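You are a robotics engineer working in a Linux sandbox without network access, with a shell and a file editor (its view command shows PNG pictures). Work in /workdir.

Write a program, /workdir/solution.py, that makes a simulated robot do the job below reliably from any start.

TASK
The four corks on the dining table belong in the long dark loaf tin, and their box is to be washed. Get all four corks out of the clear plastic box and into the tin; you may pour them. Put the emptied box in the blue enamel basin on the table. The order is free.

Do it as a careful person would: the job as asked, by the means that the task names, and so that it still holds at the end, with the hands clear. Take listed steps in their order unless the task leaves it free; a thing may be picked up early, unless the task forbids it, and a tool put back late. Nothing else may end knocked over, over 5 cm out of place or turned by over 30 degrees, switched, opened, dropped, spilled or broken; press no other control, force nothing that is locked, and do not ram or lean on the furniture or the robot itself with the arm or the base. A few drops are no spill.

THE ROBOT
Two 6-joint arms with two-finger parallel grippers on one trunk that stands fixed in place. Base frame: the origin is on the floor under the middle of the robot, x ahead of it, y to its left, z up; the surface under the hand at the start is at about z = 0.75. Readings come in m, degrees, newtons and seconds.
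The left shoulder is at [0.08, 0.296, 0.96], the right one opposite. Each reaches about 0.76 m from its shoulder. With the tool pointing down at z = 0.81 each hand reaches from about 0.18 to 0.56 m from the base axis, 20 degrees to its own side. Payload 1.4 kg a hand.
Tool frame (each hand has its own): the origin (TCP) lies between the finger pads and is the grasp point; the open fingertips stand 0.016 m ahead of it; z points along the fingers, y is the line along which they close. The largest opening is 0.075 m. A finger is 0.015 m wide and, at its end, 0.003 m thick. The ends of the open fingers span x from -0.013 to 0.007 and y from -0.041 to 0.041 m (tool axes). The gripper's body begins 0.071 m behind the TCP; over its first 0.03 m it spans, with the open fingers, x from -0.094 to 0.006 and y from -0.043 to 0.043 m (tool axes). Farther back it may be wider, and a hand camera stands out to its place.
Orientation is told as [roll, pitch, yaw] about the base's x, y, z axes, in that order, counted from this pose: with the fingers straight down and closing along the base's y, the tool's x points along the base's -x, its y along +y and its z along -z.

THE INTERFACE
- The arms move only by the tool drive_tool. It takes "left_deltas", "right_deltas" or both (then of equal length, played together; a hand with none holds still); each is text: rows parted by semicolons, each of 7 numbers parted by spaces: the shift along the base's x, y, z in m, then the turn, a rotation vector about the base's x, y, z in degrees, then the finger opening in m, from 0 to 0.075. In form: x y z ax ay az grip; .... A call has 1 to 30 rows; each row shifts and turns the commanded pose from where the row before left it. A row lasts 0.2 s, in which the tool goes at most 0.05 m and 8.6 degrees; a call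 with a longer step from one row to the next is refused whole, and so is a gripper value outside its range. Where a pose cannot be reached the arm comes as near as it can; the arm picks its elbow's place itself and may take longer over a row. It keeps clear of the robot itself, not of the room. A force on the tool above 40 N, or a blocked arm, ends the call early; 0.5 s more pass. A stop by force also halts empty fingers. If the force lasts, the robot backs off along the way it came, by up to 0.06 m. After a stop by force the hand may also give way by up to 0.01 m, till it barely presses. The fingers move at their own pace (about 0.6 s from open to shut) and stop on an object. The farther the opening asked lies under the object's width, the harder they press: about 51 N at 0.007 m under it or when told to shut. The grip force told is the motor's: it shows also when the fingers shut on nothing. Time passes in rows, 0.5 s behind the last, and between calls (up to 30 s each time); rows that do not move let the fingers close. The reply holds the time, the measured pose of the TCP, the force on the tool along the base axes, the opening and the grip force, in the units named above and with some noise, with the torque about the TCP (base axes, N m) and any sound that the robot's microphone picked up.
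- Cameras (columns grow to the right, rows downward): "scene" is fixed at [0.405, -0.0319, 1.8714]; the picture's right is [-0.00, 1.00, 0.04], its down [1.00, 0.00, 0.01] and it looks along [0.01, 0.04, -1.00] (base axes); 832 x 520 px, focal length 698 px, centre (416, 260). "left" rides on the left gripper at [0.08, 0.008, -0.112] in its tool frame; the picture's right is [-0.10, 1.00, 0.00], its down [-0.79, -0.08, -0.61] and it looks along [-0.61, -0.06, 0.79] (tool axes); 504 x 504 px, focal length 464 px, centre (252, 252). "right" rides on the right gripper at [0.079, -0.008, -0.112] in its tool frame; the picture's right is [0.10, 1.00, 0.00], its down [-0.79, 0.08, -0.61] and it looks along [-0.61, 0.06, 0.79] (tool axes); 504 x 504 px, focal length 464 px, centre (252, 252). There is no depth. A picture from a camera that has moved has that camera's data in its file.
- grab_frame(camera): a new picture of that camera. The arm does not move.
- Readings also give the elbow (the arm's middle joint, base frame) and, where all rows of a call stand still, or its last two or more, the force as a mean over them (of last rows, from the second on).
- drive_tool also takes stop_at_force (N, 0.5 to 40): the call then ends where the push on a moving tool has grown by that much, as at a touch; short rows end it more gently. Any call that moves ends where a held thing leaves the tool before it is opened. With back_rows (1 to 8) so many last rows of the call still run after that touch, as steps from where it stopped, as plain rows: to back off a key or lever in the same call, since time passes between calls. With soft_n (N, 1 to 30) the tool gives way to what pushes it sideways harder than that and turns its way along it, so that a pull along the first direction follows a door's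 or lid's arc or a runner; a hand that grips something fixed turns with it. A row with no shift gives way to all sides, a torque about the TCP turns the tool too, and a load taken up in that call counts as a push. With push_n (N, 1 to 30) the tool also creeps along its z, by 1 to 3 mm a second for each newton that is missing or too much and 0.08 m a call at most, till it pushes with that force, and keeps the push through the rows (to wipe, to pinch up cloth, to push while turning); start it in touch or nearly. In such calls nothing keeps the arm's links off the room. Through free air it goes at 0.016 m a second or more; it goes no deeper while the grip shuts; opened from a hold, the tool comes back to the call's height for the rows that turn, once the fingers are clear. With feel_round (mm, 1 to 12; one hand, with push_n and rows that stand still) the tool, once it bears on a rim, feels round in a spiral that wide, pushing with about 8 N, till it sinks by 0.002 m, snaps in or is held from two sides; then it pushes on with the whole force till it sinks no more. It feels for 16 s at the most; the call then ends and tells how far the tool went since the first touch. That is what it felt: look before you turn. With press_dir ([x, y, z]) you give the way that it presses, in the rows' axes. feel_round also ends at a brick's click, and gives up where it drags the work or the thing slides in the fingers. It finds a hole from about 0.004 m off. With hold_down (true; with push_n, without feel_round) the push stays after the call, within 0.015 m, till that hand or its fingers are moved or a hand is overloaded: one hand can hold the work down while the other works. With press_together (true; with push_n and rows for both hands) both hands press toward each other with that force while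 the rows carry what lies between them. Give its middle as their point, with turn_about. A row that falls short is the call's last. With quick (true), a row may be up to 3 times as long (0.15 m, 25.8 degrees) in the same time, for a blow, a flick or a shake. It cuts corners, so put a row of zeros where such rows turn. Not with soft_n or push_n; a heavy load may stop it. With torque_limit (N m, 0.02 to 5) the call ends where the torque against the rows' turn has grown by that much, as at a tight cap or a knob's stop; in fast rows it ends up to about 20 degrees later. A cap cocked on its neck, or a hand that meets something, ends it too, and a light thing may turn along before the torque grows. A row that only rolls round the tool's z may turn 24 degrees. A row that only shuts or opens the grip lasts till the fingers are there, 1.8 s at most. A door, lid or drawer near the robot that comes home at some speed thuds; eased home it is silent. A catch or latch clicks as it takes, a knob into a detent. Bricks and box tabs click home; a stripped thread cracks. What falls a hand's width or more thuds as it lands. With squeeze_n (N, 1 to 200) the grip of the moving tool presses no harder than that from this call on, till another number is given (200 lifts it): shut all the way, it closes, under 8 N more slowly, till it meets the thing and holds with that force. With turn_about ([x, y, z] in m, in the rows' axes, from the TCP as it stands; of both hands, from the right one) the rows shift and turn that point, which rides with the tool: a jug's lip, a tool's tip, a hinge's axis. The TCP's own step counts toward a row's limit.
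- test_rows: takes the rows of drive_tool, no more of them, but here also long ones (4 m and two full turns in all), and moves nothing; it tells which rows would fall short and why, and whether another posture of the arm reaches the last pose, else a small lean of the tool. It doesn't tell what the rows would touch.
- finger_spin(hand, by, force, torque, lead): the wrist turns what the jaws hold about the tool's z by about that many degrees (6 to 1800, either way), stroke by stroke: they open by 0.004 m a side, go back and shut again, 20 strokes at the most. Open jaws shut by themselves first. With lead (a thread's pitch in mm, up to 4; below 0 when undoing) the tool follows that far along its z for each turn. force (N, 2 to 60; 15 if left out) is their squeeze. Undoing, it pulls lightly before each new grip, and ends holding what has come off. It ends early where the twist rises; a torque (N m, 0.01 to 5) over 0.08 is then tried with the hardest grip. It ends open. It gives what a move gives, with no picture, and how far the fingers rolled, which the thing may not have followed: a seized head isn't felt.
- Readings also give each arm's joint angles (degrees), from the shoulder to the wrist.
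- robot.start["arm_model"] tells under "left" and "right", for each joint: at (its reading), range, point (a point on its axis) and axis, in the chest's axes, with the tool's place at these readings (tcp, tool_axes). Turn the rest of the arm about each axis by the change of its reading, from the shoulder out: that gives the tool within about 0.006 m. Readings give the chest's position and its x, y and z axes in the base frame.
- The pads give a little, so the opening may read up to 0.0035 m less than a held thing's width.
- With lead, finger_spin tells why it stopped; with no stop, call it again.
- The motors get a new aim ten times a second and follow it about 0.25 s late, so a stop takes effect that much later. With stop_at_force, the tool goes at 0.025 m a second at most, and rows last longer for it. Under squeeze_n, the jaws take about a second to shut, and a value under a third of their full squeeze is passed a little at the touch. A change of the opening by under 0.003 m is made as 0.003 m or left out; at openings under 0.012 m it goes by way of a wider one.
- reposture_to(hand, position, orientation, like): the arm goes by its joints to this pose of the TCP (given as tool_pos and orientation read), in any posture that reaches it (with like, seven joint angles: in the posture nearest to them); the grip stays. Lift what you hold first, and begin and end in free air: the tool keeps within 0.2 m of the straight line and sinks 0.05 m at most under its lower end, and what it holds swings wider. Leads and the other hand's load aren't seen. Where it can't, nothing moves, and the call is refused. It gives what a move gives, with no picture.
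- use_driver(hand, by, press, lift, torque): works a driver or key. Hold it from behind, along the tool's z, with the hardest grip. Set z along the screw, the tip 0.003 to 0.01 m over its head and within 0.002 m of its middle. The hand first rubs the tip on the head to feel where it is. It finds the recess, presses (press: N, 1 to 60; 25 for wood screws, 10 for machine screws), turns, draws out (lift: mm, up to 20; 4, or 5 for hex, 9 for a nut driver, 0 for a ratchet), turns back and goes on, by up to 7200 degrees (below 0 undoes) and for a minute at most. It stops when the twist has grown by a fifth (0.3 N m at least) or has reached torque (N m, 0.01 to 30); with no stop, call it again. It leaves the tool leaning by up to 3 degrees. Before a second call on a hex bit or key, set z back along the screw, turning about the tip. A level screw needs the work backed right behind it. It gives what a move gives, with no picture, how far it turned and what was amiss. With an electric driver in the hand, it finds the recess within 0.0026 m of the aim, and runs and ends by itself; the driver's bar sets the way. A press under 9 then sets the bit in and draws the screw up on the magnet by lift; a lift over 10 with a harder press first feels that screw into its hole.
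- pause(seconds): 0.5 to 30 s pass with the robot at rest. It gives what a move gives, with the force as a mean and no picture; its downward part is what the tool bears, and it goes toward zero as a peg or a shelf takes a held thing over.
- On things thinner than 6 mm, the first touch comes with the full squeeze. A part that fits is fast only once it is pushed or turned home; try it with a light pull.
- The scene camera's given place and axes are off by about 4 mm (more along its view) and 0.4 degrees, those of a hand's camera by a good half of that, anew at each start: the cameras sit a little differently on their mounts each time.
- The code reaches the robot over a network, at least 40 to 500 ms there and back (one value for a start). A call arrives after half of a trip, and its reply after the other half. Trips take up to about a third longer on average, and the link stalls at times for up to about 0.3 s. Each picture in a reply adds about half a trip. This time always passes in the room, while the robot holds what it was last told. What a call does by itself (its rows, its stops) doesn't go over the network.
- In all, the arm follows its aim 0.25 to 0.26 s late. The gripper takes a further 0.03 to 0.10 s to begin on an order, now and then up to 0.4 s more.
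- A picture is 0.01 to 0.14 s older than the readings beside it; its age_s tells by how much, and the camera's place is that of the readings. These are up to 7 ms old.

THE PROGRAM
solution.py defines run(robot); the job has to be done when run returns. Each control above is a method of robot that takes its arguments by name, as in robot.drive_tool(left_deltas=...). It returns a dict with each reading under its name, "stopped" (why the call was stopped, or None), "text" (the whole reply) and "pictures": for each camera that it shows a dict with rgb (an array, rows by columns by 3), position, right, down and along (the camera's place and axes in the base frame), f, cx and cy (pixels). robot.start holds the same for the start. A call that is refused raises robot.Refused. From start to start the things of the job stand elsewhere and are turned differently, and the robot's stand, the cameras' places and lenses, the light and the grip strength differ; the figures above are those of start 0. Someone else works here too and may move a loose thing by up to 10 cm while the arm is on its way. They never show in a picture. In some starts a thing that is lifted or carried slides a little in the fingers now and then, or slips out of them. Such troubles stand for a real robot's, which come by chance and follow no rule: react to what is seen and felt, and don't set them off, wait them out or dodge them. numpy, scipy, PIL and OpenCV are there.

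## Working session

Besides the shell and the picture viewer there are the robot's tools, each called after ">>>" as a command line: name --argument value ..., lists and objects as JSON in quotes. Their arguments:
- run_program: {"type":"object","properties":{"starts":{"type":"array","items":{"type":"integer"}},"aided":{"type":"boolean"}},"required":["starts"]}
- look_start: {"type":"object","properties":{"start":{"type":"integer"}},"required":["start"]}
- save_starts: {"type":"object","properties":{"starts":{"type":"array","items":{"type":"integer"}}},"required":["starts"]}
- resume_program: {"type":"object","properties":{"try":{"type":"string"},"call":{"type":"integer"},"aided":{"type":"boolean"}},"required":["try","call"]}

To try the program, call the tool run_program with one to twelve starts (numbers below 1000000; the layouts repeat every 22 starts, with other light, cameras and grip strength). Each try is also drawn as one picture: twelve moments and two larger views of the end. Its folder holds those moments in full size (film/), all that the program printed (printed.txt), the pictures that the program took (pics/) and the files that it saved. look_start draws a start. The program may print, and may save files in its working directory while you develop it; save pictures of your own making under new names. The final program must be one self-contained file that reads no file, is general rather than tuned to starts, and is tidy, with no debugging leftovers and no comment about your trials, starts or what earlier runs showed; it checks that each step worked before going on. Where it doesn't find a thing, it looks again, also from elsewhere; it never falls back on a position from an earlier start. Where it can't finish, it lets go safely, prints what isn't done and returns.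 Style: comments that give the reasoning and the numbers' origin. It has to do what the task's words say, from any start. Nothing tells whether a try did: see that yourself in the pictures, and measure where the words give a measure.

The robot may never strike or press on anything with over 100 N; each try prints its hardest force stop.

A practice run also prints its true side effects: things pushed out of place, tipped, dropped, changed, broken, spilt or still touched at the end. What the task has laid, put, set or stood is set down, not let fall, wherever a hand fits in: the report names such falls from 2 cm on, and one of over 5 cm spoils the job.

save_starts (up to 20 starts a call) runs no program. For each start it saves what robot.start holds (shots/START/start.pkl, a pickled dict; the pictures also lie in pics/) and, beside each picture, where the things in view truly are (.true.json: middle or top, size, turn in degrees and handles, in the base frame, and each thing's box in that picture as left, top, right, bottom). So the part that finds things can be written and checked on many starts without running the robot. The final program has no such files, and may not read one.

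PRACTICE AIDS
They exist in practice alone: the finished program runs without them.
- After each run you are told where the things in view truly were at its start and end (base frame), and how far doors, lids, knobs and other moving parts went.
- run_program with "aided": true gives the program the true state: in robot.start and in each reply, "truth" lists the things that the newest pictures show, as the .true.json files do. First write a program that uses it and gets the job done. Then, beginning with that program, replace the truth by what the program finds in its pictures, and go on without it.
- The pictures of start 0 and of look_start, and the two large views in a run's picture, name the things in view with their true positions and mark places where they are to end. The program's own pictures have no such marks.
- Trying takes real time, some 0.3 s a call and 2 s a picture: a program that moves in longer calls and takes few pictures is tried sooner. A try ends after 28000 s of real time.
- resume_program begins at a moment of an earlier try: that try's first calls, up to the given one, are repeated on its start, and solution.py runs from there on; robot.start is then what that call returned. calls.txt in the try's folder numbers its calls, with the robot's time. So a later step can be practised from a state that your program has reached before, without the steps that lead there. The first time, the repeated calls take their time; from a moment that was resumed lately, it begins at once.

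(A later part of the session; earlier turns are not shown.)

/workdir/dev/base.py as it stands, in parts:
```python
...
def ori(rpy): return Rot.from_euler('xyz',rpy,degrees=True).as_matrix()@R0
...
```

```bash
cd /workdir; cat runs/008_start6/printed.txt | cut -c1-220; du -sh runs shots; df -h . | tail -1
```

```text
  3.0 l park [ 217.  478. 1019.] err [-3. -2. -1.] F [-1.9, -2.5, -2.5] w 0.0749 0.1   
           co(450,10,768|90,0) ti(424,-242,785|-122,0) co(450,70,768|90,0) co(390,10,768|90,0) co(390,70,768|90,0) bo(420,40,785|90,0) ba(440,300,786|90,0)
  6.8 r park [ 198. -498. 1020.] err [-2.  2.  0.] F [-1.3, 2.5, -1.7] w 0.0749 0.1   
           co(450,10,768|90,0) ti(424,-242,785|-122,0) co(450,70,768|90,0) co(390,10,768|90,0) co(390,70,768|90,0) bo(420,40,785|90,0) ba(440,300,786|90,0)
cand 661 90.0 -1 50 31 [23, 25, 25, 25, 25, 25, 25, 25, 25, 25, 25, 25, 25, 25, 18, 10] -7.5 -57.5
cand 479 0.0 1 53 59 [25, 25, 25, 25, 25, 25, 25, 25, 25, 25, 25, 25, 25, 25, 18, 11] 32.5 75.0
cand 464 0.0 -1 46 34 [25, 25, 25, 25, 25, 25, 25, 25, 25, 25, 25, 25, 25, 25, 18, 10] -17.5 -57.5
 12.8 r hover [419. 105. 878.] err [-1.  1. 10.] F [0.1, 0.1, 2.3] w 0.0361 0.0   
           co(450,10,768|90,0) ti(424,-242,785|-122,0) co(450,70,768|90,0) co(390,10,768|90,0) co(390,70,768|90,0) bo(420,40,785|90,0) ba(440,300,786|90,0)
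 15.0 r down [421. 104. 805.] err [-0.  1.  8.] F [-0.3, 1.3, 2.1] w 0.0361 0.1   
           co(450,10,768|90,0) ti(424,-242,785|-122,0) co(450,70,768|90,0) co(390,10,768|90,0) co(390,70,768|90,0) bo(420,40,785|90,0) ba(440,300,786|90,0)
 16.5 r grip [422. 103. 805.] err [ 1. -0.  7.] F [-2.2, -1.7, 2.7] w 0.0122 0.1   
           co(450,16,768|90,0) ti(424,-242,785|-122,0) co(450,77,768|89,0) co(390,17,768|90,0) co(390,77,768|89,0) bo(420,48,785|89,0) ba(440,300,786|90,0)
 17.7 r grip [425.  98. 810.] err [ 4. -5. 12.] F [-0.8, 0.2, 4.7] w 0.0027 53.0   
           co(451,13,770|87,2) ti(424,-242,785|-122,0) co(454,73,773|87,2) co(391,16,770|87,2) co(394,76,772|87,2) bo(422,45,788|87,2) ba(440,300,786|90,0)
 19.8 r lift [420.  99. 894.] err [ -1.  -5. -14.] F [0.3, -0.4, -2.9] w 0.0023 52.9   
           co(444,18,847|87,6) ti(424,-242,785|-122,0) co(447,78,852|87,6) co(384,21,849|87,6) co(387,80,854|87,6) bo(416,49,867|87,6) ba(440,300,786|90,0)
 22.7 r carry [ 372. -113.  900.] err [-0.  3. -3.] F [2.0, 3.6, -0.6] w 0.0023 53.2   
           co(371,-198,853|71,8) ti(424,-242,785|-122,0) co(391,-141,861|71,8) co(315,-178,856|70,8) co(334,-122,863|71,8) bo(353,-161,875|71,8) ba(440,300,786|90,0)
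 27.8 r tilt [ 462. -180.  953.] err [-1. -1. -4.] F [-5.0, 0.9, -0.7] w 0.0023 52.9   
           co(379,-171,857|21,84) ti(424,-242,785|-122,0) co(412,-160,874|96,83) co(366,-174,884|9,80) co(392,-166,896|22,77) bo(403,-177,920|18,87) ba(440,300,786|90,0)
 29.9 r pour 93 [ 470. -196.  952.] err [-1. -1. -0.] F [-1.3, 0.0, 0.0] w 0.0023 53.2   
           co(383,-173,861|15,91) ti(424,-242,785|-122,0) co(417,-166,878|15,90) co(371,-180,888|9,87) co(398,-174,900|19,84) bo(409,-188,922|13,95) ba(440,300,786|90,0)
 31.5 r pour 102 [ 476. -212.  951.] err [-0. -1. -1.] F [-3.0, 0.9, -0.1] w 0.0023 53.2   
           co(385,-177,864|15,92) ti(424,-242,785|-122,0) co(414,-180,875|148,85) co(374,-187,888|6,78) co(400,-182,899|26,70) bo(412,-198,924|7,103) ba(440,300,786|90,0)
 33.2 r pour 110 [ 479. -228.  947.] err [-1. -1. -2.] F [0.4, -0.8, -0.7] w 0.0023 52.9   
           co(385,-180,868|8,101) ti(424,-242,785|-122,0) co(414,-186,878|-117,93) co(375,-193,891|7,86) co(401,-191,901|24,78) bo(414,-210,923|2,111) ba(440,300,786|90,0)
 34.9 r pour 119 [ 481. -243.  942.] err [-3.  1. -3.] F [-3.9, 3.4, -1.1] w 0.0023 52.7   
           co(388,-202,861|0,109) ti(424,-242,785|-122,0) co(417,-210,869|-96,101) co(378,-218,883|9,94) co(405,-217,892|22,86) bo(414,-221,922|-3,120) ba(440,300,786|90,0)
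 36.5 r pour 127 [ 483. -258.  937.] err [-2.  1. -0.] F [-3.8, 4.9, 1.2] w 0.0023 53.3  ['heard: thud'] 
           co(406,-270,768|-6,180) ti(424,-242,785|-122,0) co(445,-264,768|-151,180) co(367,-312,768|88,180) co(416,-309,768|-10,180) bo(414,-231,923|-9,129) ba(440,300,786|90,0)
 44.7 r back [ 373. -115.  906.] err [0. 1. 3.] F [1.1, 0.5, 1.4] w 0.0023 53.0   
           co(406,-270,768|-6,180) ti(424,-242,785|-122,0) co(445,-264,768|-151,180) co(367,-312,768|88,180) co(416,-309,768|-10,180) bo(354,-164,881|70,9) ba(440,300,786|90,0)
 47.3 r return [425.  96. 922.] err [-0. -2.  2.] F [0.5, -0.5, 0.1] w 0.0023 53.4   
           co(406,-270,768|-6,180) ti(424,-242,785|-122,0) co(445,-264,768|-151,180) co(367,-312,768|88,180) co(416,-309,768|-10,180) bo(421,47,894|87,7) ba(440,300,786|90,0)
 49.8 r set [429. 102. 820.] err [ 4.  2. 13.] F [-1.8, 0.0, 2.8] w 0.0023 52.6   
           co(406,-270,768|-6,180) ti(424,-242,785|-122,0) co(445,-264,768|-151,180) co(367,-312,768|88,180) co(416,-309,768|-10,180) bo(426,52,793|87,7) ba(440,300,786|90,0)
 51.0 r open [428. 102. 818.] err [ 3.  2. 11.] F [-0.7, -0.4, 2.0] w 0.0361 0.1   
           co(406,-270,768|-6,180) ti(424,-242,785|-122,0) co(445,-264,768|-151,180) co(367,-312,768|88,180) co(416,-309,768|-10,180) bo(426,55,785|87,0) ba(440,300,786|90,0)
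 52.7 r out [426.  98. 897.] err [  1.  -3. -10.] F [0.3, -0.2, -2.3] w 0.0361 0.1   
           co(406,-270,768|-6,180) ti(424,-242,785|-122,0) co(445,-264,768|-151,180) co(367,-312,768|88,180) co(416,-309,768|-10,180) bo(426,55,785|87,0) ba(440,300,786|90,0)
 57.9 r park [ 202. -496. 1020.] err [ 2.  4. -0.] F [-2.1, 2.5, -2.3] w 0.0361 0.1   
           co(406,-270,768|-6,180) ti(424,-242,785|-122,0) co(445,-264,768|-151,180) co(367,-312,768|88,180) co(416,-309,768|-10,180) bo(426,55,785|87,0) ba(440,300,786|90,0)
-3.0 1 27.64190950913516 0.07089536064252601
 63.2 l hover [425. -11. 874.] err [ 2. -2.  6.] F [0.6, -1.0, 2.1] w 0.0399 0.0   
           co(406,-270,768|-6,180) ti(424,-242,785|-122,0) co(445,-264,768|-151,180) co(367,-312,768|88,180) co(416,-309,768|-10,180) bo(426,55,785|87,0) ba(440,300,786|90,0)
 65.5 l down [423.  -8. 807.] err [ 2. -0.  5.] F [-0.6, -0.1, 1.9] w 0.0399 0.1   
           co(406,-270,768|-6,180) ti(424,-242,785|-122,0) co(445,-264,768|-151,180) co(367,-312,768|88,180) co(416,-309,768|-10,180) bo(426,55,785|87,0) ba(440,300,786|90,0)
 66.8 l grip [422.  -8. 806.] err [ 1. -1.  4.] F [-1.3, 0.5, 1.5] w 0.0122 0.1   
           co(406,-270,768|-6,180) ti(424,-242,785|-122,0) co(445,-264,768|-151,180) co(367,-312,768|88,180) co(416,-309,768|-10,180) bo(426,50,785|87,0) ba(440,300,786|90,0)
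 68.0 l grip [423.  -7. 806.] err [2. 1. 4.] F [0.5, -1.5, 3.9] w 0.0027 52.6   
           co(406,-270,768|-6,180) ti(424,-242,785|-122,0) co(445,-264,768|-151,180) co(367,-312,768|88,180) co(416,-309,768|-10,180) bo(426,47,786|88,1) ba(440,300,786|90,0)
 70.1 l lift [420.  -4. 903.] err [-1.  3. -9.] F [-1.9, 2.0, -3.4] w 0.0023 52.7   
           co(406,-270,768|-6,180) ti(424,-242,785|-122,0) co(445,-264,768|-151,180) co(367,-312,768|88,180) co(416,-309,768|-10,180) bo(422,49,881|87,2) ba(440,300,786|90,0)
 73.1 l carry [438. 235. 901.] err [ 2. -1.  1.] F [1.4, -2.1, 0.2] w 0.0023 53.3   
           co(406,-270,768|-6,180) ti(424,-242,785|-122,0) co(445,-264,768|-151,180) co(367,-312,768|88,180) co(416,-309,768|-10,180) bo(445,295,881|87,0) ba(440,300,786|90,0)
 75.4 l lower [436. 238. 832.] err [0. 1. 4.] F [0.4, -0.3, 1.0] w 0.0023 53.3   
           co(406,-270,768|-6,180) ti(424,-242,785|-122,0) co(445,-264,768|-151,180) co(367,-312,768|88,180) co(416,-309,768|-10,180) bo(443,299,813|87,0) ba(440,300,786|90,0)
 76.8 l open [436. 238. 832.] err [1. 1. 3.] F [0.8, -0.3, 1.3] w 0.0403 0.2   
           co(406,-270,768|-6,180) ti(424,-242,785|-122,0) co(445,-264,768|-151,180) co(367,-312,768|88,180) co(416,-309,768|-10,180) bo(442,299,809|88,1) ba(440,300,786|90,0)
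 78.5 l out [433. 238. 925.] err [-2.  1. -4.] F [-0.6, -1.1, -1.7] w 0.0403 0.0   
           co(406,-270,768|-6,180) ti(424,-242,785|-122,0) co(445,-264,768|-151,180) co(367,-312,768|88,180) co(416,-309,768|-10,180) bo(442,299,809|88,1) ba(440,300,786|90,0)
 81.7 l park [ 217.  481. 1020.] err [-3.  1. -0.] F [-1.8, -2.4, -2.2] w 0.0403 0.0   
           co(406,-270,768|-6,180) ti(424,-242,785|-122,0) co(445,-264,768|-151,180) co(367,-312,768|88,180) co(416,-309,768|-10,180) bo(442,299,809|88,1) ba(440,300,786|90,0)
565M	runs
159M	shots
/dev/vda        252G  2.1G   80G   3% /
```

```bash
cd /workdir; cat > dev/an.py <<'EOF'
import sys,pickle,glob,numpy as np
sys.path.insert(0,'dev')
from base import *
for d in sys.argv[1:]:
    try: TR=pickle.load(open(d+'/tr.pkl','rb'))
    except Exception as e: print(d,e);continue
    out=[];prev={}
    for tag,side,p,R,o in TR:
        m=np.array(o[side+'_tool_pos']);Rm=ori(o[side+'_orientation']);w=o[side+'_grip_width']
        T={t['name']:t for t in o['truth']}
        for n,t in T.items():
            if n in('cork',):continue
            c=np.array(t['centre'])
            held=n=='food box' and w<0.02
            if n in prev and np.linalg.norm(c-prev[n])>0.012 and not held and not(n=='food box' and tag=='open'): out.append('[%s %s moved %s]'%(tag,n,((c-prev[n])*1000).round()))
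            prev[n]=c
        if 'food box' in T and w<0.01 and tag in('lift','carry','tilt','back','return','pour 127','lower'):
            out.append('%s%s'%(tag[:4],(Rm.T@(np.array(T['food box']['centre'])-m)*1000).round().astype(int)))
    print(d[5:],' '.join(out))
EOF
python3 dev/an.py runs/008_start*; python3 - <<'EOF'
import pickle
TR=pickle.load(open('/workdir/runs/008_start6/tr.pkl','rb'))
print(TR[5][4]['truth'][:3]); print([t['name'] for t in TR[5][4]['truth']])
EOF
```

```text
008_start0 lift[ 14 -60  13] carr[ 14 -62  10] [tilt tumbler moved [  20. -400.    0.]] tilt[ 16 -70  22] [pour 93 tumbler moved [-20. 400.   0.]] pour[ 14 -74  24] back[ 13 -63  10] retu[ 13 -61  13] lift[ 9 59 19] carr[ 7 63 18] lowe[ 8 62 17]
008_start1 lift[ 19 -71  10] carr[ 15 -66   8] [tilt tumbler moved [  20. -400.    0.]] tilt[ 15 -60   3] pour[ 14 -55   6] back[ 14 -67   9] [return tumbler moved [-20. 400.   0.]] retu[ 18 -70   9] lift[ 19 -53  29] carr[ 11 -65  26] lowe[ 10 -64  25]
008_start10 lift[ 19 -62  16] carr[ 21 -64  16] tilt[ 18 -70  24] pour[ 13 -78  25] back[ 21 -63  15] retu[ 20 -60  14] lift[ 9 66 19] carr[ 8 62 16] lowe[ 8 63 16]
008_start11 lift[ 15 -62  13] carr[ 14 -62  11] [tilt tumbler moved [  20. -400.    0.]] tilt[ 13 -66  16] [pour 127 tumbler moved [-20. 400.   0.]] pour[ 10 -68  16] back[ 12 -63  11] retu[ 18 -63  15] lift[  8 -56  24] carr[ 11 -66  22] lowe[ 10 -64  21]
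008_start12 lift[15 68 14] [carry tumbler moved [  20. -400.    0.]] carr[ 6 64 16] tilt[10 71 23] pour[ 6 76 25] back[ 5 65 16] [return tumbler moved [-20. 400.   0.]] retu[14 67 13] lift[ 8 46 23] carr[-2 62 18] lowe[-2 63 17]
008_start2 lift[ 17 -71  10] carr[ 10 -71  11] tilt[ 14 -63   4] pour[ 14 -57   7] back[ 11 -71  10] retu[ 16 -69   9] lift[  7 -57  20] carr[  8 -66  18] lowe[  7 -65  17]
008_start3 lift[ 18 -60  13] carr[ 16 -61  10] tilt[ 16 -68  20] [pour 93 tumbler moved [  20. -400.    0.]] pour[ 13 -76  19] back[ 15 -62  11] [return tumbler moved [-20. 400.   0.]] retu[ 17 -60  12] lift[ 11 -57  23] carr[ 12 -65  19] lowe[ 12 -64  18]
008_start4 lift[25 60 17] carr[21 65 18] [tilt tumbler moved [  20. -400.    0.]] tilt[19 61 13] pour[19 58 16] back[18 66 21] [return tumbler moved [-20. 400.   0.]] retu[21 60 20] lift[  8  -8 140] carr[  58 -192   92] lowe[  52 -186   47]
008_start5 lift[18 63 14] [carry tumbler moved [  20. -400.    0.]] carr[15 63 14] tilt[14 65 14] pour[13 70 13] back[15 62 14] [return tumbler moved [-20. 400.   0.]] retu[22 63 18] lift[ 13 -58  22] carr[ 15 -64  19] lowe[ 14 -62  19]
008_start6 lift[ 25 -49  15] carr[ 23 -51  12] [tilt tumbler moved [  20. -400.    0.]] tilt[ 17 -62  20] [pour 93 tumbler moved [-20. 400.   0.]] pour[ 15 -72  15] back[ 21 -52  12] retu[ 24 -49  15] lift[ 8 53 21] carr[ 3 60 20] lowe[ 3 61 20]
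008_start7 lift[18 59 15] carr[12 69 12] tilt[13 64  7] [pour 93 tumbler moved [  20. -400.    0.]] pour[13 58 11] back[12 68 12] [return tumbler moved [-20. 400.   0.]] retu[17 58 15] lift[ 14 -58  24] carr[ 15 -66  22] lowe[ 15 -65  21]
008_start9 lift[ 15 -75  17] carr[ 14 -73  14] tilt[ 14 -66   6] pour[ 14 -59   9] back[ 13 -73  14] retu[ 13 -76  16] lift[  8 -54  25] carr[ 11 -66  20] lowe[ 11 -66  19]
[{'name': 'cork', 'centre': [0.451, 0.013, 0.77], 'size': [0.032, 0.032, 0.028], 'yaw': 87.0, 'tilt': 2, 'foot_top_z': [0.756, 0.785]}, {'name': 'loaf tin', 'centre': [0.424, -0.242, 0.785], 'size': [0.25, 0.13, 0.07], 'yaw': -122.0, 'tilt': 0, 'foot_top_z': [0.75, 0.82]}, {'name': 'cork', 'centre': [0.454, 0.073, 0.773], 'size': [0.032, 0.032, 0.028], 'yaw': 87.0, 'tilt': 2, 'foot_top_z': [0.758, 0.787]}]
['cork', 'loaf tin', 'cork', 'cork', 'cork', 'food box', 'enamel basin', 'tumbler', 'pepper shaker', 'salt shaker']
```

```bash
cd /workdir; cat > dev/quiet.py <<'EOF'
_f=open('log.txt','w')
def print(*a): _f.write(' '.join(str(x) for x in a)+'\n');_f.flush()
EOF
cat dev/quiet.py dev/base.py dev/proto.py dev/pour.py > solution.py
```

```text
(no output)
```

>>> run_program --starts '[101,102,103,104,105,106,107,108,109,118,1200,1301]' --aided true

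```text
start 101: the program ran to its end; ended at 93 s after 50 calls; force stops 0; side effects: none; picture: runs/009_start101/film.png
truly, at the start (base frame, m): cork middle [0.5, 0.06, 0.768], turned 90.0 degrees; loaf tin middle [0.393, -0.139, 0.785], turned -96.0 degrees; cork middle [0.5, 0.12, 0.768], turned 90.0 degrees; cork middle [0.44, 0.06, 0.768], turned 90.0 degrees; cork middle [0.44, 0.12, 0.768], turned 90.0 degrees; food box middle [0.47, 0.09, 0.785], turned 90.0 degrees; enamel basin middle [0.49, 0.35, 0.786], turned 90.0 degrees; napkin middle [0.41, -0.5, 0.752], its own corners [[0.486, -0.577, 0.751], [0.487, -0.57, 0.752], [0.481, -0.572, 0.753], [0.48, -0.573, 0.754]], 26% lying open; fork middle [0.55, -0.48, 0.752], turned 90.0 degrees
truly, at the end (base frame, m): cork middle [0.357, -0.186, 0.768], turned 174.0 degrees; loaf tin middle [0.393, -0.139, 0.785], turned -96.0 degrees; cork middle [0.415, -0.235, 0.768], turned 67.0 degrees; cork middle [0.419, -0.2, 0.768], turned 55.0 degrees; cork middle [0.387, -0.227, 0.768], turned 12.0 degrees; food box middle [0.488, 0.347, 0.809], turned 90.0 degrees; enamel basin middle [0.49, 0.35, 0.786], turned 90.0 degrees; napkin middle [0.41, -0.5, 0.752], its own corners [[0.486, -0.577, 0.751], [0.487, -0.57, 0.752], [0.481, -0.572, 0.753], [0.48, -0.573, 0.754]], 26% lying open; fork middle [0.55, -0.48, 0.752], turned 90.0 degrees

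start 102: the program ran to its end; ended at 99 s after 53 calls; force stops 0; side effects: none; picture: runs/009_start102/film.png
truly, at the start (base frame, m): cork middle [0.55, 0.01, 0.768], turned 90.0 degrees; loaf tin middle [0.426, -0.284, 0.785], turned -13.0 degrees; cork middle [0.55, 0.07, 0.768], turned 90.0 degrees; cork middle [0.49, 0.01, 0.768], turned 90.0 degrees; cork middle [0.49, 0.07, 0.768], turned 90.0 degrees; food box middle [0.52, 0.04, 0.785], turned 90.0 degrees; enamel basin middle [0.54, 0.3, 0.786], turned 90.0 degrees
truly, at the end (base frame, m): cork middle [0.419, -0.286, 0.768], turned 7.0 degrees; loaf tin middle [0.426, -0.284, 0.785], turned -13.0 degrees; cork middle [0.488, -0.327, 0.768], turned 149.0 degrees; cork middle [0.336, -0.285, 0.768], turned -68.0 degrees; cork middle [0.469, -0.295, 0.768], turned -108.0 degrees; food box middle [0.542, 0.299, 0.809], turned 88.0 degrees; enamel basin middle [0.54, 0.3, 0.786], turned 90.0 degrees; napkin middle [0.46, -0.55, 0.752], its own corners [[0.536, -0.627, 0.751], [0.537, -0.62, 0.752], [0.532, -0.622, 0.753], [0.53, -0.623, 0.754]], 26% lying open

start 103: the program ran to its end; ended at 86 s after 50 calls; force stops 0; side effects: none; picture: runs/009_start103/film.png
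truly, at the start (base frame, m): cork middle [0.45, 0.06, 0.768], turned 90.0 degrees; loaf tin middle [0.382, -0.221, 0.785], turned 62.0 degrees; cork middle [0.45, 0.12, 0.768], turned 90.0 degrees; cork middle [0.39, 0.06, 0.768], turned 90.0 degrees; cork middle [0.39, 0.12, 0.768], turned 90.0 degrees; food box middle [0.42, 0.09, 0.785], turned 90.0 degrees; enamel basin middle [0.44, 0.35, 0.786], turned 90.0 degrees; pepper shaker middle [0.6, -0.16, 0.792], turned 90.0 degrees; salt shaker middle [0.6, -0.22, 0.792], turned 90.0 degrees
truly, at the end (base frame, m): cork middle [0.333, -0.27, 0.768], turned -53.0 degrees; loaf tin middle [0.382, -0.221, 0.785], turned 62.0 degrees; cork middle [0.348, -0.225, 0.768], turned -120.0 degrees; cork middle [0.362, -0.311, 0.768], turned 9.0 degrees; cork middle [0.372, -0.285, 0.768], turned -108.0 degrees; food box middle [0.438, 0.35, 0.809], turned 89.0 degrees; enamel basin middle [0.44, 0.35, 0.786], turned 90.0 degrees; napkin middle [0.36, -0.5, 0.752], its own corners [[0.436, -0.577, 0.751], [0.437, -0.57, 0.752], [0.431, -0.572, 0.753], [0.43, -0.573, 0.754]], 26% lying open; fork middle [0.5, -0.48, 0.752], turned 90.0 degrees

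start 104: the program ran to its end; ended at 97 s after 50 calls; force stops 0; side effects: none; picture: runs/009_start104/film.png
truly, at the start (base frame, m): cork middle [0.5, -0.04, 0.768], turned 90.0 degrees; loaf tin middle [0.431, -0.301, 0.785], turned 105.0 degrees; cork middle [0.5, 0.02, 0.768], turned 90.0 degrees; cork middle [0.44, -0.04, 0.768], turned 90.0 degrees; cork middle [0.44, 0.02, 0.768], turned 90.0 degrees; food box middle [0.47, -0.01, 0.785], turned 90.0 degrees; enamel basin middle [0.49, 0.25, 0.786], turned 90.0 degrees; pepper shaker middle [0.65, -0.26, 0.792], turned 90.0 degrees; salt shaker middle [0.65, -0.32, 0.792], turned 90.0 degrees
truly, at the end (base frame, m): cork middle [0.453, -0.306, 0.768], turned 118.0 degrees; loaf tin middle [0.431, -0.301, 0.785], turned 105.0 degrees; cork middle [0.47, -0.382, 0.768], turned 127.0 degrees; cork middle [0.431, -0.373, 0.768], turned -159.0 degrees; cork middle [0.475, -0.337, 0.768], turned -124.0 degrees; food box middle [0.494, 0.25, 0.809], turned 96.0 degrees; enamel basin middle [0.49, 0.25, 0.786], turned 90.0 degrees; napkin middle [0.41, -0.6, 0.752], its own corners [[0.486, -0.677, 0.751], [0.487, -0.67, 0.752], [0.482, -0.672, 0.753], [0.48, -0.673, 0.754]], 26% lying open; fork middle [0.55, -0.58, 0.752], turned 90.0 degrees

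start 105: the program ran to its end; ended at 84 s after 50 calls; force stops 0; side effects: none; picture: runs/009_start105/film.png
truly, at the start (base frame, m): cork middle [0.45, 0.01, 0.768], turned 90.0 degrees; loaf tin middle [0.399, -0.194, 0.785], turned -133.0 degrees; cork middle [0.45, 0.07, 0.768], turned 90.0 degrees; cork middle [0.39, 0.01, 0.768], turned 90.0 degrees; cork middle [0.39, 0.07, 0.768], turned 90.0 degrees; food box middle [0.42, 0.04, 0.785], turned 90.0 degrees; enamel basin middle [0.44, 0.3, 0.786], turned 90.0 degrees; napkin middle [0.36, -0.55, 0.752], its own corners [[0.436, -0.627, 0.751], [0.437, -0.62, 0.752], [0.431, -0.622, 0.753], [0.43, -0.623, 0.754]], 26% lying open; fork middle [0.5, -0.53, 0.752], turned 90.0 degrees; salt shaker middle [0.6, -0.27, 0.792], turned 90.0 degrees
truly, at the end (base frame, m): cork middle [0.401, -0.229, 0.768], turned -38.0 degrees; loaf tin middle [0.399, -0.194, 0.785], turned -133.0 degrees; cork middle [0.428, -0.212, 0.768], turned -52.0 degrees; cork middle [0.386, -0.257, 0.775], turned 23.0 degrees; cork middle [0.352, -0.266, 0.768], turned 95.0 degrees; food box middle [0.439, 0.3, 0.809], turned 93.0 degrees; enamel basin middle [0.44, 0.3, 0.786], turned 90.0 degrees; napkin middle [0.36, -0.55, 0.752], its own corners [[0.436, -0.627, 0.751], [0.437, -0.62, 0.752], [0.431, -0.622, 0.753], [0.43, -0.623, 0.754]], 26% lying open; fork middle [0.5, -0.53, 0.752], turned 90.0 degrees

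start 106: the program ran to its end; ended at 92 s after 50 calls; force stops 0; side effects: none; picture: runs/009_start106/film.png
truly, at the start (base frame, m): cork middle [0.5, 0.06, 0.768], turned 90.0 degrees; loaf tin middle [0.437, -0.102, 0.785], turned 1.0 degrees; cork middle [0.5, 0.12, 0.768], turned 90.0 degrees; cork middle [0.44, 0.06, 0.768], turned 90.0 degrees; cork middle [0.44, 0.12, 0.768], turned 90.0 degrees; food box middle [0.47, 0.09, 0.785], turned 90.0 degrees; enamel basin middle [0.49, 0.35, 0.786], turned 90.0 degrees
truly, at the end (base frame, m): cork middle [0.407, -0.079, 0.768], turned 92.0 degrees; loaf tin middle [0.437, -0.102, 0.785], turned 1.0 degrees; cork middle [0.456, -0.128, 0.768], turned -36.0 degrees; cork middle [0.37, -0.131, 0.768], turned -134.0 degrees; cork middle [0.523, -0.105, 0.768], turned -167.0 degrees; food box middle [0.49, 0.348, 0.809], turned 93.0 degrees; enamel basin middle [0.49, 0.35, 0.786], turned 90.0 degrees; napkin middle [0.41, -0.5, 0.752], its own corners [[0.486, -0.577, 0.751], [0.487, -0.57, 0.752], [0.482, -0.572, 0.753], [0.48, -0.573, 0.754]], 26% lying open; fork middle [0.55, -0.48, 0.752], turned 90.0 degrees

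start 107: the program ran to its end; ended at 90 s after 50 calls; force stops 0; side effects: none; picture: runs/009_start107/film.png
truly, at the start (base frame, m): cork middle [0.5, -0.04, 0.768], turned 90.0 degrees; loaf tin middle [0.48, -0.324, 0.785], turned -86.0 degrees; cork middle [0.5, 0.02, 0.768], turned 90.0 degrees; cork middle [0.44, -0.04, 0.768], turned 90.0 degrees; cork middle [0.44, 0.02, 0.768], turned 90.0 degrees; food box middle [0.47, -0.01, 0.785], turned 90.0 degrees; enamel basin middle [0.49, 0.25, 0.786], turned 90.0 degrees
truly, at the end (base frame, m): cork middle [0.483, -0.315, 0.768], turned -82.0 degrees; loaf tin middle [0.48, -0.324, 0.785], turned -86.0 degrees; cork middle [0.457, -0.264, 0.768], turned -152.0 degrees; cork middle [0.49, -0.242, 0.768], turned -173.0 degrees; cork middle [0.445, -0.238, 0.775], turned -144.0 degrees; food box middle [0.494, 0.247, 0.809], turned 96.0 degrees; enamel basin middle [0.49, 0.25, 0.786], turned 90.0 degrees; napkin middle [0.41, -0.6, 0.752], its own corners [[0.486, -0.677, 0.751], [0.487, -0.67, 0.752], [0.481, -0.672, 0.753], [0.48, -0.673, 0.754]], 26% lying open; fork middle [0.55, -0.58, 0.752], turned 90.0 degrees

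start 108: the program ran to its end; ended at 78 s after 50 calls; force stops 0; side effects: none; picture: runs/009_start108/film.png
truly, at the start (base frame, m): cork middle [0.5, 0.01, 0.768], turned 90.0 degrees; loaf tin middle [0.399, -0.183, 0.785], turned 91.0 degrees; cork middle [0.5, 0.07, 0.768], turned 90.0 degrees; cork middle [0.44, 0.01, 0.768], turned 90.0 degrees; cork middle [0.44, 0.07, 0.768], turned 90.0 degrees; food box middle [0.47, 0.04, 0.785], turned 90.0 degrees; enamel basin middle [0.49, 0.3, 0.786], turned 90.0 degrees
truly, at the end (base frame, m): cork middle [0.401, -0.229, 0.768], turned 59.0 degrees; loaf tin middle [0.399, -0.183, 0.785], turned 91.0 degrees; cork middle [0.426, -0.203, 0.768], turned -103.0 degrees; cork middle [0.39, -0.256, 0.768], turned -95.0 degrees; cork middle [0.418, -0.269, 0.768], turned -40.0 degrees; food box middle [0.488, 0.3, 0.809], turned 83.0 degrees; enamel basin middle [0.49, 0.3, 0.786], turned 90.0 degrees; napkin middle [0.41, -0.55, 0.752], its own corners [[0.486, -0.627, 0.751], [0.487, -0.62, 0.752], [0.481, -0.622, 0.753], [0.48, -0.623, 0.754]], 26% lying open; fork middle [0.55, -0.53, 0.752], turned 90.0 degrees

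start 109: the program ran to its end; ended at 83 s after 53 calls; force stops 0; side effects: none; picture: runs/009_start109/film.png
truly, at the start (base frame, m): cork middle [0.55, 0.01, 0.768], turned 90.0 degrees; loaf tin middle [0.452, -0.246, 0.785], turned 156.0 degrees; cork middle [0.55, 0.07, 0.768], turned 90.0 degrees; cork middle [0.49, 0.01, 0.768], turned 90.0 degrees; cork middle [0.49, 0.07, 0.768], turned 90.0 degrees; food box middle [0.52, 0.04, 0.785], turned 90.0 degrees; enamel basin middle [0.54, 0.3, 0.786], turned 90.0 degrees
truly, at the end (base frame, m): cork middle [0.473, -0.287, 0.768], turned -161.0 degrees; loaf tin middle [0.452, -0.246, 0.785], turned 156.0 degrees; cork middle [0.498, -0.298, 0.768], turned -109.0 degrees; cork middle [0.423, -0.198, 0.768], turned -93.0 degrees; cork middle [0.534, -0.256, 0.768], turned 159.0 degrees; food box middle [0.589, 0.052, 0.785], turned 91.0 degrees; enamel basin middle [0.54, 0.3, 0.786], turned 90.0 degrees; napkin middle [0.46, -0.55, 0.752], its own corners [[0.536, -0.627, 0.751], [0.537, -0.62, 0.752], [0.531, -0.622, 0.753], [0.53, -0.623, 0.754]], 26% lying open

start 118: the program ran to its end; ended at 93 s after 50 calls; force stops 0; side effects: none; picture: runs/009_start118/film.png
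truly, at the start (base frame, m): cork middle [0.5, -0.04, 0.768], turned 90.0 degrees; loaf tin middle [0.409, -0.361, 0.785], turned -60.0 degrees; cork middle [0.5, 0.02, 0.768], turned 90.0 degrees; cork middle [0.44, -0.04, 0.768], turned 90.0 degrees; cork middle [0.44, 0.02, 0.768], turned 90.0 degrees; food box middle [0.47, -0.01, 0.785], turned 90.0 degrees; enamel basin middle [0.49, 0.25, 0.786], turned 90.0 degrees; pepper shaker middle [0.65, -0.26, 0.792], turned 90.0 degrees
truly, at the end (base frame, m): cork middle [0.394, -0.309, 0.768], turned -72.0 degrees; loaf tin middle [0.409, -0.361, 0.785], turned -60.0 degrees; cork middle [0.365, -0.32, 0.768], turned -164.0 degrees; cork middle [0.37, -0.284, 0.768], turned 35.0 degrees; cork middle [0.433, -0.352, 0.768], turned 37.0 degrees; food box middle [0.491, 0.251, 0.809], turned 89.0 degrees; enamel basin middle [0.49, 0.25, 0.786], turned 90.0 degrees; napkin middle [0.41, -0.6, 0.752], its own corners [[0.486, -0.677, 0.751], [0.487, -0.67, 0.752], [0.482, -0.672, 0.753], [0.48, -0.673, 0.754]], 26% lying open; fork middle [0.55, -0.58, 0.752], turned 90.0 degrees

start 1200: the program ran to its end; ended at 93 s after 50 calls; force stops 0; side effects: none; picture: runs/009_start1200/film.png
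truly, at the start (base frame, m): cork middle [0.45, 0.06, 0.768], turned 90.0 degrees; loaf tin middle [0.316, -0.163, 0.785], turned 128.0 degrees; cork middle [0.45, 0.12, 0.768], turned 90.0 degrees; cork middle [0.39, 0.06, 0.768], turned 90.0 degrees; cork middle [0.39, 0.12, 0.768], turned 90.0 degrees; food box middle [0.42, 0.09, 0.785], turned 90.0 degrees; enamel basin middle [0.44, 0.35, 0.786], turned 90.0 degrees; pepper shaker middle [0.6, -0.16, 0.792], turned 90.0 degrees; salt shaker middle [0.6, -0.22, 0.792], turned 90.0 degrees
truly, at the end (base frame, m): cork middle [0.28, -0.082, 0.768], turned -88.0 degrees; loaf tin middle [0.316, -0.163, 0.785], turned 128.0 degrees; cork middle [0.287, -0.18, 0.768], turned -145.0 degrees; cork middle [0.239, -0.11, 0.768], turned -98.0 degrees; cork middle [0.269, -0.128, 0.768], turned -28.0 degrees; food box middle [0.446, 0.348, 0.809], turned 89.0 degrees; enamel basin middle [0.44, 0.35, 0.786], turned 90.0 degrees; napkin middle [0.36, -0.5, 0.752], its own corners [[0.436, -0.577, 0.751], [0.437, -0.57, 0.752], [0.432, -0.572, 0.753], [0.43, -0.573, 0.754]], 26% lying open; fork middle [0.5, -0.48, 0.752], turned 90.0 degrees

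start 1301: the program ran to its end; ended at 78 s after 50 calls; force stops 0; side effects: none; picture: runs/009_start1301/film.png
truly, at the start (base frame, m): cork middle [0.5, 0.01, 0.768], turned 90.0 degrees; loaf tin middle [0.432, -0.296, 0.785], turned 91.0 degrees; cork middle [0.5, 0.07, 0.768], turned 90.0 degrees; cork middle [0.44, 0.01, 0.768], turned 90.0 degrees; cork middle [0.44, 0.07, 0.768], turned 90.0 degrees; food box middle [0.47, 0.04, 0.785], turned 90.0 degrees; enamel basin middle [0.49, 0.3, 0.786], turned 90.0 degrees
truly, at the end (base frame, m): cork middle [0.405, -0.344, 0.768], turned 2.0 degrees; loaf tin middle [0.432, -0.296, 0.785], turned 91.0 degrees; cork middle [0.432, -0.276, 0.768], turned 27.0 degrees; cork middle [0.404, -0.384, 0.768], turned 20.0 degrees; cork middle [0.449, -0.374, 0.768], turned 49.0 degrees; food box middle [0.488, 0.299, 0.809], turned 89.0 degrees; enamel basin middle [0.49, 0.3, 0.786], turned 90.0 degrees; napkin middle [0.41, -0.55, 0.752], its own corners [[0.486, -0.627, 0.751], [0.487, -0.62, 0.752], [0.482, -0.622, 0.753], [0.48, -0.623, 0.754]], 26% lying open; fork middle [0.55, -0.53, 0.752], turned 90.0 degrees
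```

```bash
cd /workdir; python3 dev/an.py runs/009_start* | sed 's/\[[a-z0-9 ]* tumbler moved \[[^]]*\]\]//g'; grep -c MOVED runs/009_start*/log.txt; cut -c1-260 runs/009_start109/log.txt | tail -42
```

```text
009_start101 lift[ 22 -56  15] carr[ 21 -56  16] tilt[ 20 -63  25] pour[ 16 -74  26] back[ 21 -56  15] retu[ 23 -53  13] lift[10 61 21] carr[ 9 62 18] lowe[ 9 62 18]
009_start102 lift[ 20 -64  12] carr[ 16 -63  10] tilt[ 16 -62  11]  pour[ 16 -63  12] back[ 14 -65  10]  retu[ 19 -65  12] [hover food box moved [-62.  31.   0.]] [hover food box moved [-19.  10.   0.]] lift[ 9 68 21] carr[ 9 64 20] lowe[ 9 63 20]
009_start103 lift[ 19 -67  13] carr[ 16 -66  10] tilt[ 17 -66  12] pour[ 16 -67  12] back[ 15 -66  10] retu[ 18 -67  11] lift[ 6 75 19] carr[ 9 63 17] lowe[ 9 63 18]
009_start104 lift[ 14 -74  13] carr[ 10 -70  10] tilt[ 14 -66  11]  pour[ 11 -62  15] back[  9 -71  11]  retu[ 17 -75  17] lift[  6 -64  20] carr[  5 -64  21] lowe[  5 -64  22]
009_start105 lift[ 17 -59  14] carr[ 16 -58  13] tilt[ 17 -68  25]   pour[ 12 -78  26] back[ 15 -59  13] retu[ 16 -60  14] lift[10 64 20] carr[10 63 17] lowe[ 9 64 17]
009_start106 lift[ 21 -66  15] carr[ 19 -66  13] tilt[ 16 -64   8]  pour[ 18 -63   6]  back[ 19 -66  13] retu[ 21 -64  12] lift[11 58 22] carr[ 8 61 18] lowe[ 9 63 18]
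009_start107 lift[18 57 15] carr[12 71 14] tilt[12 63  5]   pour[13 55  7]  back[12 70 14]  retu[17 57 15] lift[  1 -56  19] carr[ -2 -66  14] lowe[ -1 -65  13]
009_start108 lift[ 23 -54  15] carr[ 22 -55  16] tilt[ 21 -64  27]  pour[ 16 -75  27] back[ 21 -55  17]  retu[ 22 -52  15] lift[ 11 -60  22] carr[ 12 -65  20] lowe[ 12 -66  18]
009_start109 lift[ 16 -65  10] carr[ 13 -65   7] tilt[ 15 -66  12] pour[ 12 -67  15] back[ 12 -66   8] retu[ 15 -66   8] [hover food box moved [69. 10.  0.]] lift[  1  -1 113] carr[ -13 -187  111] lowe[ -22 -185   66]
009_start118 lift[15 62 13] carr[ 9 68 10] tilt[12 71 18]  pour[ 9 76 21] back[ 8 69 10]  retu[14 62 13] lift[  6 -63  19] carr[  8 -63  22] lowe[  7 -63  22]
009_start1200 lift[13 67 16]  carr[ 3 65 17] tilt[ 7 71 25] pour[ 4 77 28] back[ 2 64 18]  retu[12 68 15] lift[ 8 46 26] carr[ 0 62 21] lowe[ 0 62 21]
009_start1301 lift[ 18 -58  13] carr[ 15 -61  11]  tilt[ 15 -67  20] pour[ 12 -76  20] back[ 14 -62  12]  retu[ 16 -60  13] lift[ 11 -55  22] carr[ 11 -67  19] lowe[ 11 -66  19]
runs/009_start101/log.txt:0
runs/009_start102/log.txt:1
runs/009_start103/log.txt:0
runs/009_start104/log.txt:0
runs/009_start105/log.txt:0
runs/009_start106/log.txt:0
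runs/009_start107/log.txt:0
runs/009_start108/log.txt:0
runs/009_start109/log.txt:1
runs/009_start118/log.txt:0
runs/009_start1200/log.txt:0
runs/009_start1301/log.txt:0
           co(415,-198,865|13,98) ti(452,-246,785|156,0) co(448,-188,882|-153,95) co(405,-205,890|13,82) co(431,-200,901|33,69) bo(445,-218,924|6,108) ba(540,300,786|90,0)
 35.4 r pour 119 [ 509. -246.  942.] err [-2.  2. -2.] F [-5.4, 4.1, 0.5] w 0.0021 58.4   
           co(416,-197,868|4,106) ti(452,-246,785|156,0) co(450,-191,885|-150,103) co(406,-207,892|9,91) co(432,-204,902|27,78) bo(446,-226,922|0,117) ba(540,300,786|90,0)
 37.0 r pour 127 [ 512. -261.  936.] err [-1.  2. -1.] F [-4.1, 4.6, 1.1] w 0.0021 59.0  ['heard: thud'] 
           co(473,-287,768|-161,82) ti(452,-246,785|156,0) co(498,-298,768|-109,180) co(423,-198,768|-93,82) co(534,-256,768|159,82) bo(448,-236,921|-5,126) ba(540,300,786|90,0)
 45.1 r back [ 401. -118.  905.] err [-0.  2.  2.] F [-0.2, 0.2, 2.5] w 0.0021 59.1   
           co(473,-287,768|-161,82) ti(452,-246,785|156,0) co(498,-298,768|-109,180) co(423,-198,768|-93,82) co(534,-256,768|159,82) bo(380,-180,890|72,1) ba(540,300,786|90,0)
 48.0 r return [524. 105. 916.] err [ 2. -1.  2.] F [-5.6, -6.9, -2.0] w 0.0021 59.1   
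           co(473,-287,768|-161,82) ti(452,-246,785|156,0) co(498,-298,768|-109,180) co(423,-198,768|-93,82) co(534,-256,768|159,82) bo(520,39,899|89,1) ba(540,300,786|90,0)
 50.5 r set [522. 109. 808.] err [1. 2. 6.] F [-0.8, -1.0, 1.6] w 0.0021 59.1   
           co(473,-287,768|-161,82) ti(452,-246,785|156,0) co(498,-298,768|-109,180) co(423,-198,768|-93,82) co(534,-256,768|159,82) bo(520,42,790|89,1) ba(540,300,786|90,0)
 51.7 r open [521. 109. 807.] err [1. 2. 5.] F [-4.7, -5.9, 2.0] w 0.0362 0.1   
           co(473,-287,768|-161,82) ti(452,-246,785|156,0) co(498,-298,768|-109,180) co(423,-198,768|-93,82) co(534,-256,768|159,82) bo(520,42,785|90,0) ba(540,300,786|90,0)
 53.4 r out [520. 107. 890.] err [ -0.  -0. -12.] F [0.1, -1.0, -1.4] w 0.0362 0.2   
           co(473,-287,768|-161,82) ti(452,-246,785|156,0) co(498,-298,768|-109,180) co(423,-198,768|-93,82) co(534,-256,768|159,82) bo(520,42,785|90,0) ba(540,300,786|90,0)
 59.1 r park [ 202. -497. 1019.] err [ 3.  3. -1.] F [-2.6, 4.3, -2.9] w 0.0362 0.1   
           co(473,-287,768|-161,82) ti(452,-246,785|156,0) co(498,-298,768|-109,180) co(423,-198,768|-93,82) co(534,-256,768|159,82) bo(520,42,785|90,0) ba(540,300,786|90,0)
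0.0 -1 26.498520808253716 0.044390990514152844
 63.9 l hover [520. 107. 872.] err [0. 1. 4.] F [-9.9, 4.0, -1.1] w 0.04 0.0   
           co(473,-287,768|-161,82) ti(452,-246,785|156,0) co(498,-298,768|-109,180) co(423,-198,768|-93,82) co(534,-256,768|159,82) bo(589,52,785|91,0) ba(540,300,786|90,0)
MOVED
1.0 1 9.209548270205872 0.13432535831543335
 66.0 l hover [550.  57. 892.] err [-40.  69.  24.] F [-2.5, 1.2, 1.0] w 0.04 0.0  ["left hand out of reach, approached as far as the arm can: row 3 (row 3: the arm can't take that pose from this posture; short by 0.028 m and 0.0 degrees)"] 
           co(473,-287,768|-161,82) ti(452,-246,785|156,0) co(498,-298,768|-109,180) co(423,-198,768|-93,82) co(534,-256,768|159,82) bo(589,52,785|91,0) ba(540,300,786|90,0)
 67.3 l down [548.  55. 883.] err [-42.  67.  75.] F [-0.7, 1.0, 0.4] w 0.04 0.1  ["left hand out of reach, approached as far as the arm can: row 1 (row 1: the arm can't take that pose from this posture; short by 0.008 m and 0.0 degrees)"] 
           co(473,-287,768|-161,82) ti(452,-246,785|156,0) co(498,-298,768|-109,180) co(423,-198,768|-93,82) co(534,-256,768|159,82) bo(589,52,785|91,0) ba(540,300,786|90,0)
 68.6 l grip [550.  54. 881.] err [ 1. -1. -1.] F [-1.1, 0.5, 0.6] w 0.012 0.0   
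           co(473,-287,768|-161,82) ti(452,-246,785|156,0) co(498,-298,768|-109,180) co(423,-198,768|-93,82) co(534,-256,768|159,82) bo(589,52,785|91,0) ba(540,300,786|90,0)
 69.8 l grip [551.  53. 885.] err [ 2. -2.  2.] F [-1.9, 1.0, 0.3] w 0.0 45.0   
           co(473,-287,768|-161,82) ti(452,-246,785|156,0) co(498,-298,768|-109,180) co(423,-198,768|-93,82) co(534,-256,768|159,82) bo(589,52,785|91,0) ba(540,300,786|90,0)
 70.7 l lift [550.  54. 891.] err [   1.   -1. -102.] F [-2.3, 0.9, 1.8] w 0.0 45.6  ["left hand out of reach, approached as far as the arm can: row 1 (row 1: the arm can't take that pose from this posture; short by 0.014 m and 0.0 degrees)"] 
           co(473,-287,768|-161,82) ti(452,-246,785|156,0) co(498,-298,768|-109,180) co(423,-198,768|-93,82) co(534,-256,768|159,82) bo(589,52,785|91,0) ba(540,300,786|90,0)
 73.3 l carry [538. 237. 887.] err [ -4.   1. -13.] F [4.9, -1.2, 0.5] w 0.0 45.4   
           co(473,-287,768|-161,82) ti(452,-246,785|156,0) co(498,-298,768|-109,180) co(423,-198,768|-93,82) co(534,-256,768|159,82) bo(589,52,785|91,0) ba(540,300,786|90,0)
 75.5 l lower [543. 236. 840.] err [-2.  1. -3.] F [2.1, -0.8, 1.8] w 0.0 45.6   
           co(473,-287,768|-161,82) ti(452,-246,785|156,0) co(498,-298,768|-109,180) co(423,-198,768|-93,82) co(534,-256,768|159,82) bo(589,52,785|91,0) ba(540,300,786|90,0)
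 77.1 l open [543. 236. 838.] err [-2.  1. -5.] F [-0.3, -0.6, 1.0] w 0.04 0.0   
           co(473,-287,768|-161,82) ti(452,-246,785|156,0) co(498,-298,768|-109,180) co(423,-198,768|-93,82) co(534,-256,768|159,82) bo(589,52,785|91,0) ba(540,300,786|90,0)
 78.8 l out [541. 236. 924.] err [ -4.   1. -19.] F [0.5, 0.0, -2.4] w 0.04 0.0   
           co(473,-287,768|-161,82) ti(452,-246,785|156,0) co(498,-298,768|-109,180) co(423,-198,768|-93,82) co(534,-256,768|159,82) bo(589,52,785|91,0) ba(540,300,786|90,0)
 82.4 l park [ 216.  482. 1008.] err [ -4.   2. -12.] F [0.2, -0.1, -1.9] w 0.04 0.0   
           co(473,-287,768|-161,82) ti(452,-246,785|156,0) co(498,-298,768|-109,180) co(423,-198,768|-93,82) co(534,-256,768|159,82) bo(589,52,785|91,0) ba(540,300,786|90,0)
```

```bash
cd /workdir; cat > dev/data.py <<'EOF'
import pickle,glob,numpy as np,cv2,os
def frames(cam='scene',tags=None,runs='runs/00[89]_start*'):
    for d in sorted(glob.glob(runs)):
        if not os.path.exists(d+'/log.pkl'): continue
        for o in pickle.load(open(d+'/log.pkl','rb')):
            if cam in o['pictures'] and (tags is None or o['tag'] in tags): yield d[5:],o['tag'],o['pictures'][cam],o.get('truth'),o['read']
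def proj(pic,P):
    d=np.asarray(P,float)-pic['position'];z=d@pic['along']
    return np.stack([pic['cx']+pic['f']*(d@pic['right'])/z,pic['cy']+pic['f']*(d@pic['down'])/z],-1)
def rect(pic,z,x0,x1,y0,y1,res):
    X,Y=np.meshgrid(np.arange(x1,x0,-res),np.arange(y1,y0,-res),indexing='ij')
    uv=proj(pic,np.stack([X,Y,0*X+z],-1)).astype(np.float32)
    return cv2.remap(np.asarray(pic['rgb']),uv[...,0],uv[...,1],cv2.INTER_CUBIC)
def mont(ims,cols,f='/tmp/m.jpg'):
    h=max(i.shape[0] for i in ims);w=max(i.shape[1] for i in ims);rows=-(-len(ims)//cols)
    M=np.zeros((rows*(h+2),cols*(w+2),3),np.uint8)
    for k,i in enumerate(ims):
        if i.ndim==2: i=np.dstack([i]*3)
        M[k//cols*(h+2):][:i.shape[0],k%cols*(w+2):][:,:i.shape[1]]=i
    cv2.imwrite(f,M[...,::-1],[cv2.IMWRITE_JPEG_QUALITY,92])
EOF
cat > dev/v1.py <<'EOF'
import sys;sys.path.insert(0,'dev')
from data import *
ims=[]
for d,tag,pic,tr,rd in frames(tags=['empty']):
    im=rect(pic,0.82,0.12,0.74,-0.56,0.56,0.0025);cv2.putText(im,d[9:],(2,12),0,0.45,(255,255,0));ims.append(im)
mont(ims,4)
print(pic.keys(),pic['rgb'].dtype)
EOF
python3 dev/v1.py
```

```text
dict_keys(['position', 'right', 'down', 'along', 'f', 'cx', 'cy', 'age_s', 'rgb']) uint8
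```

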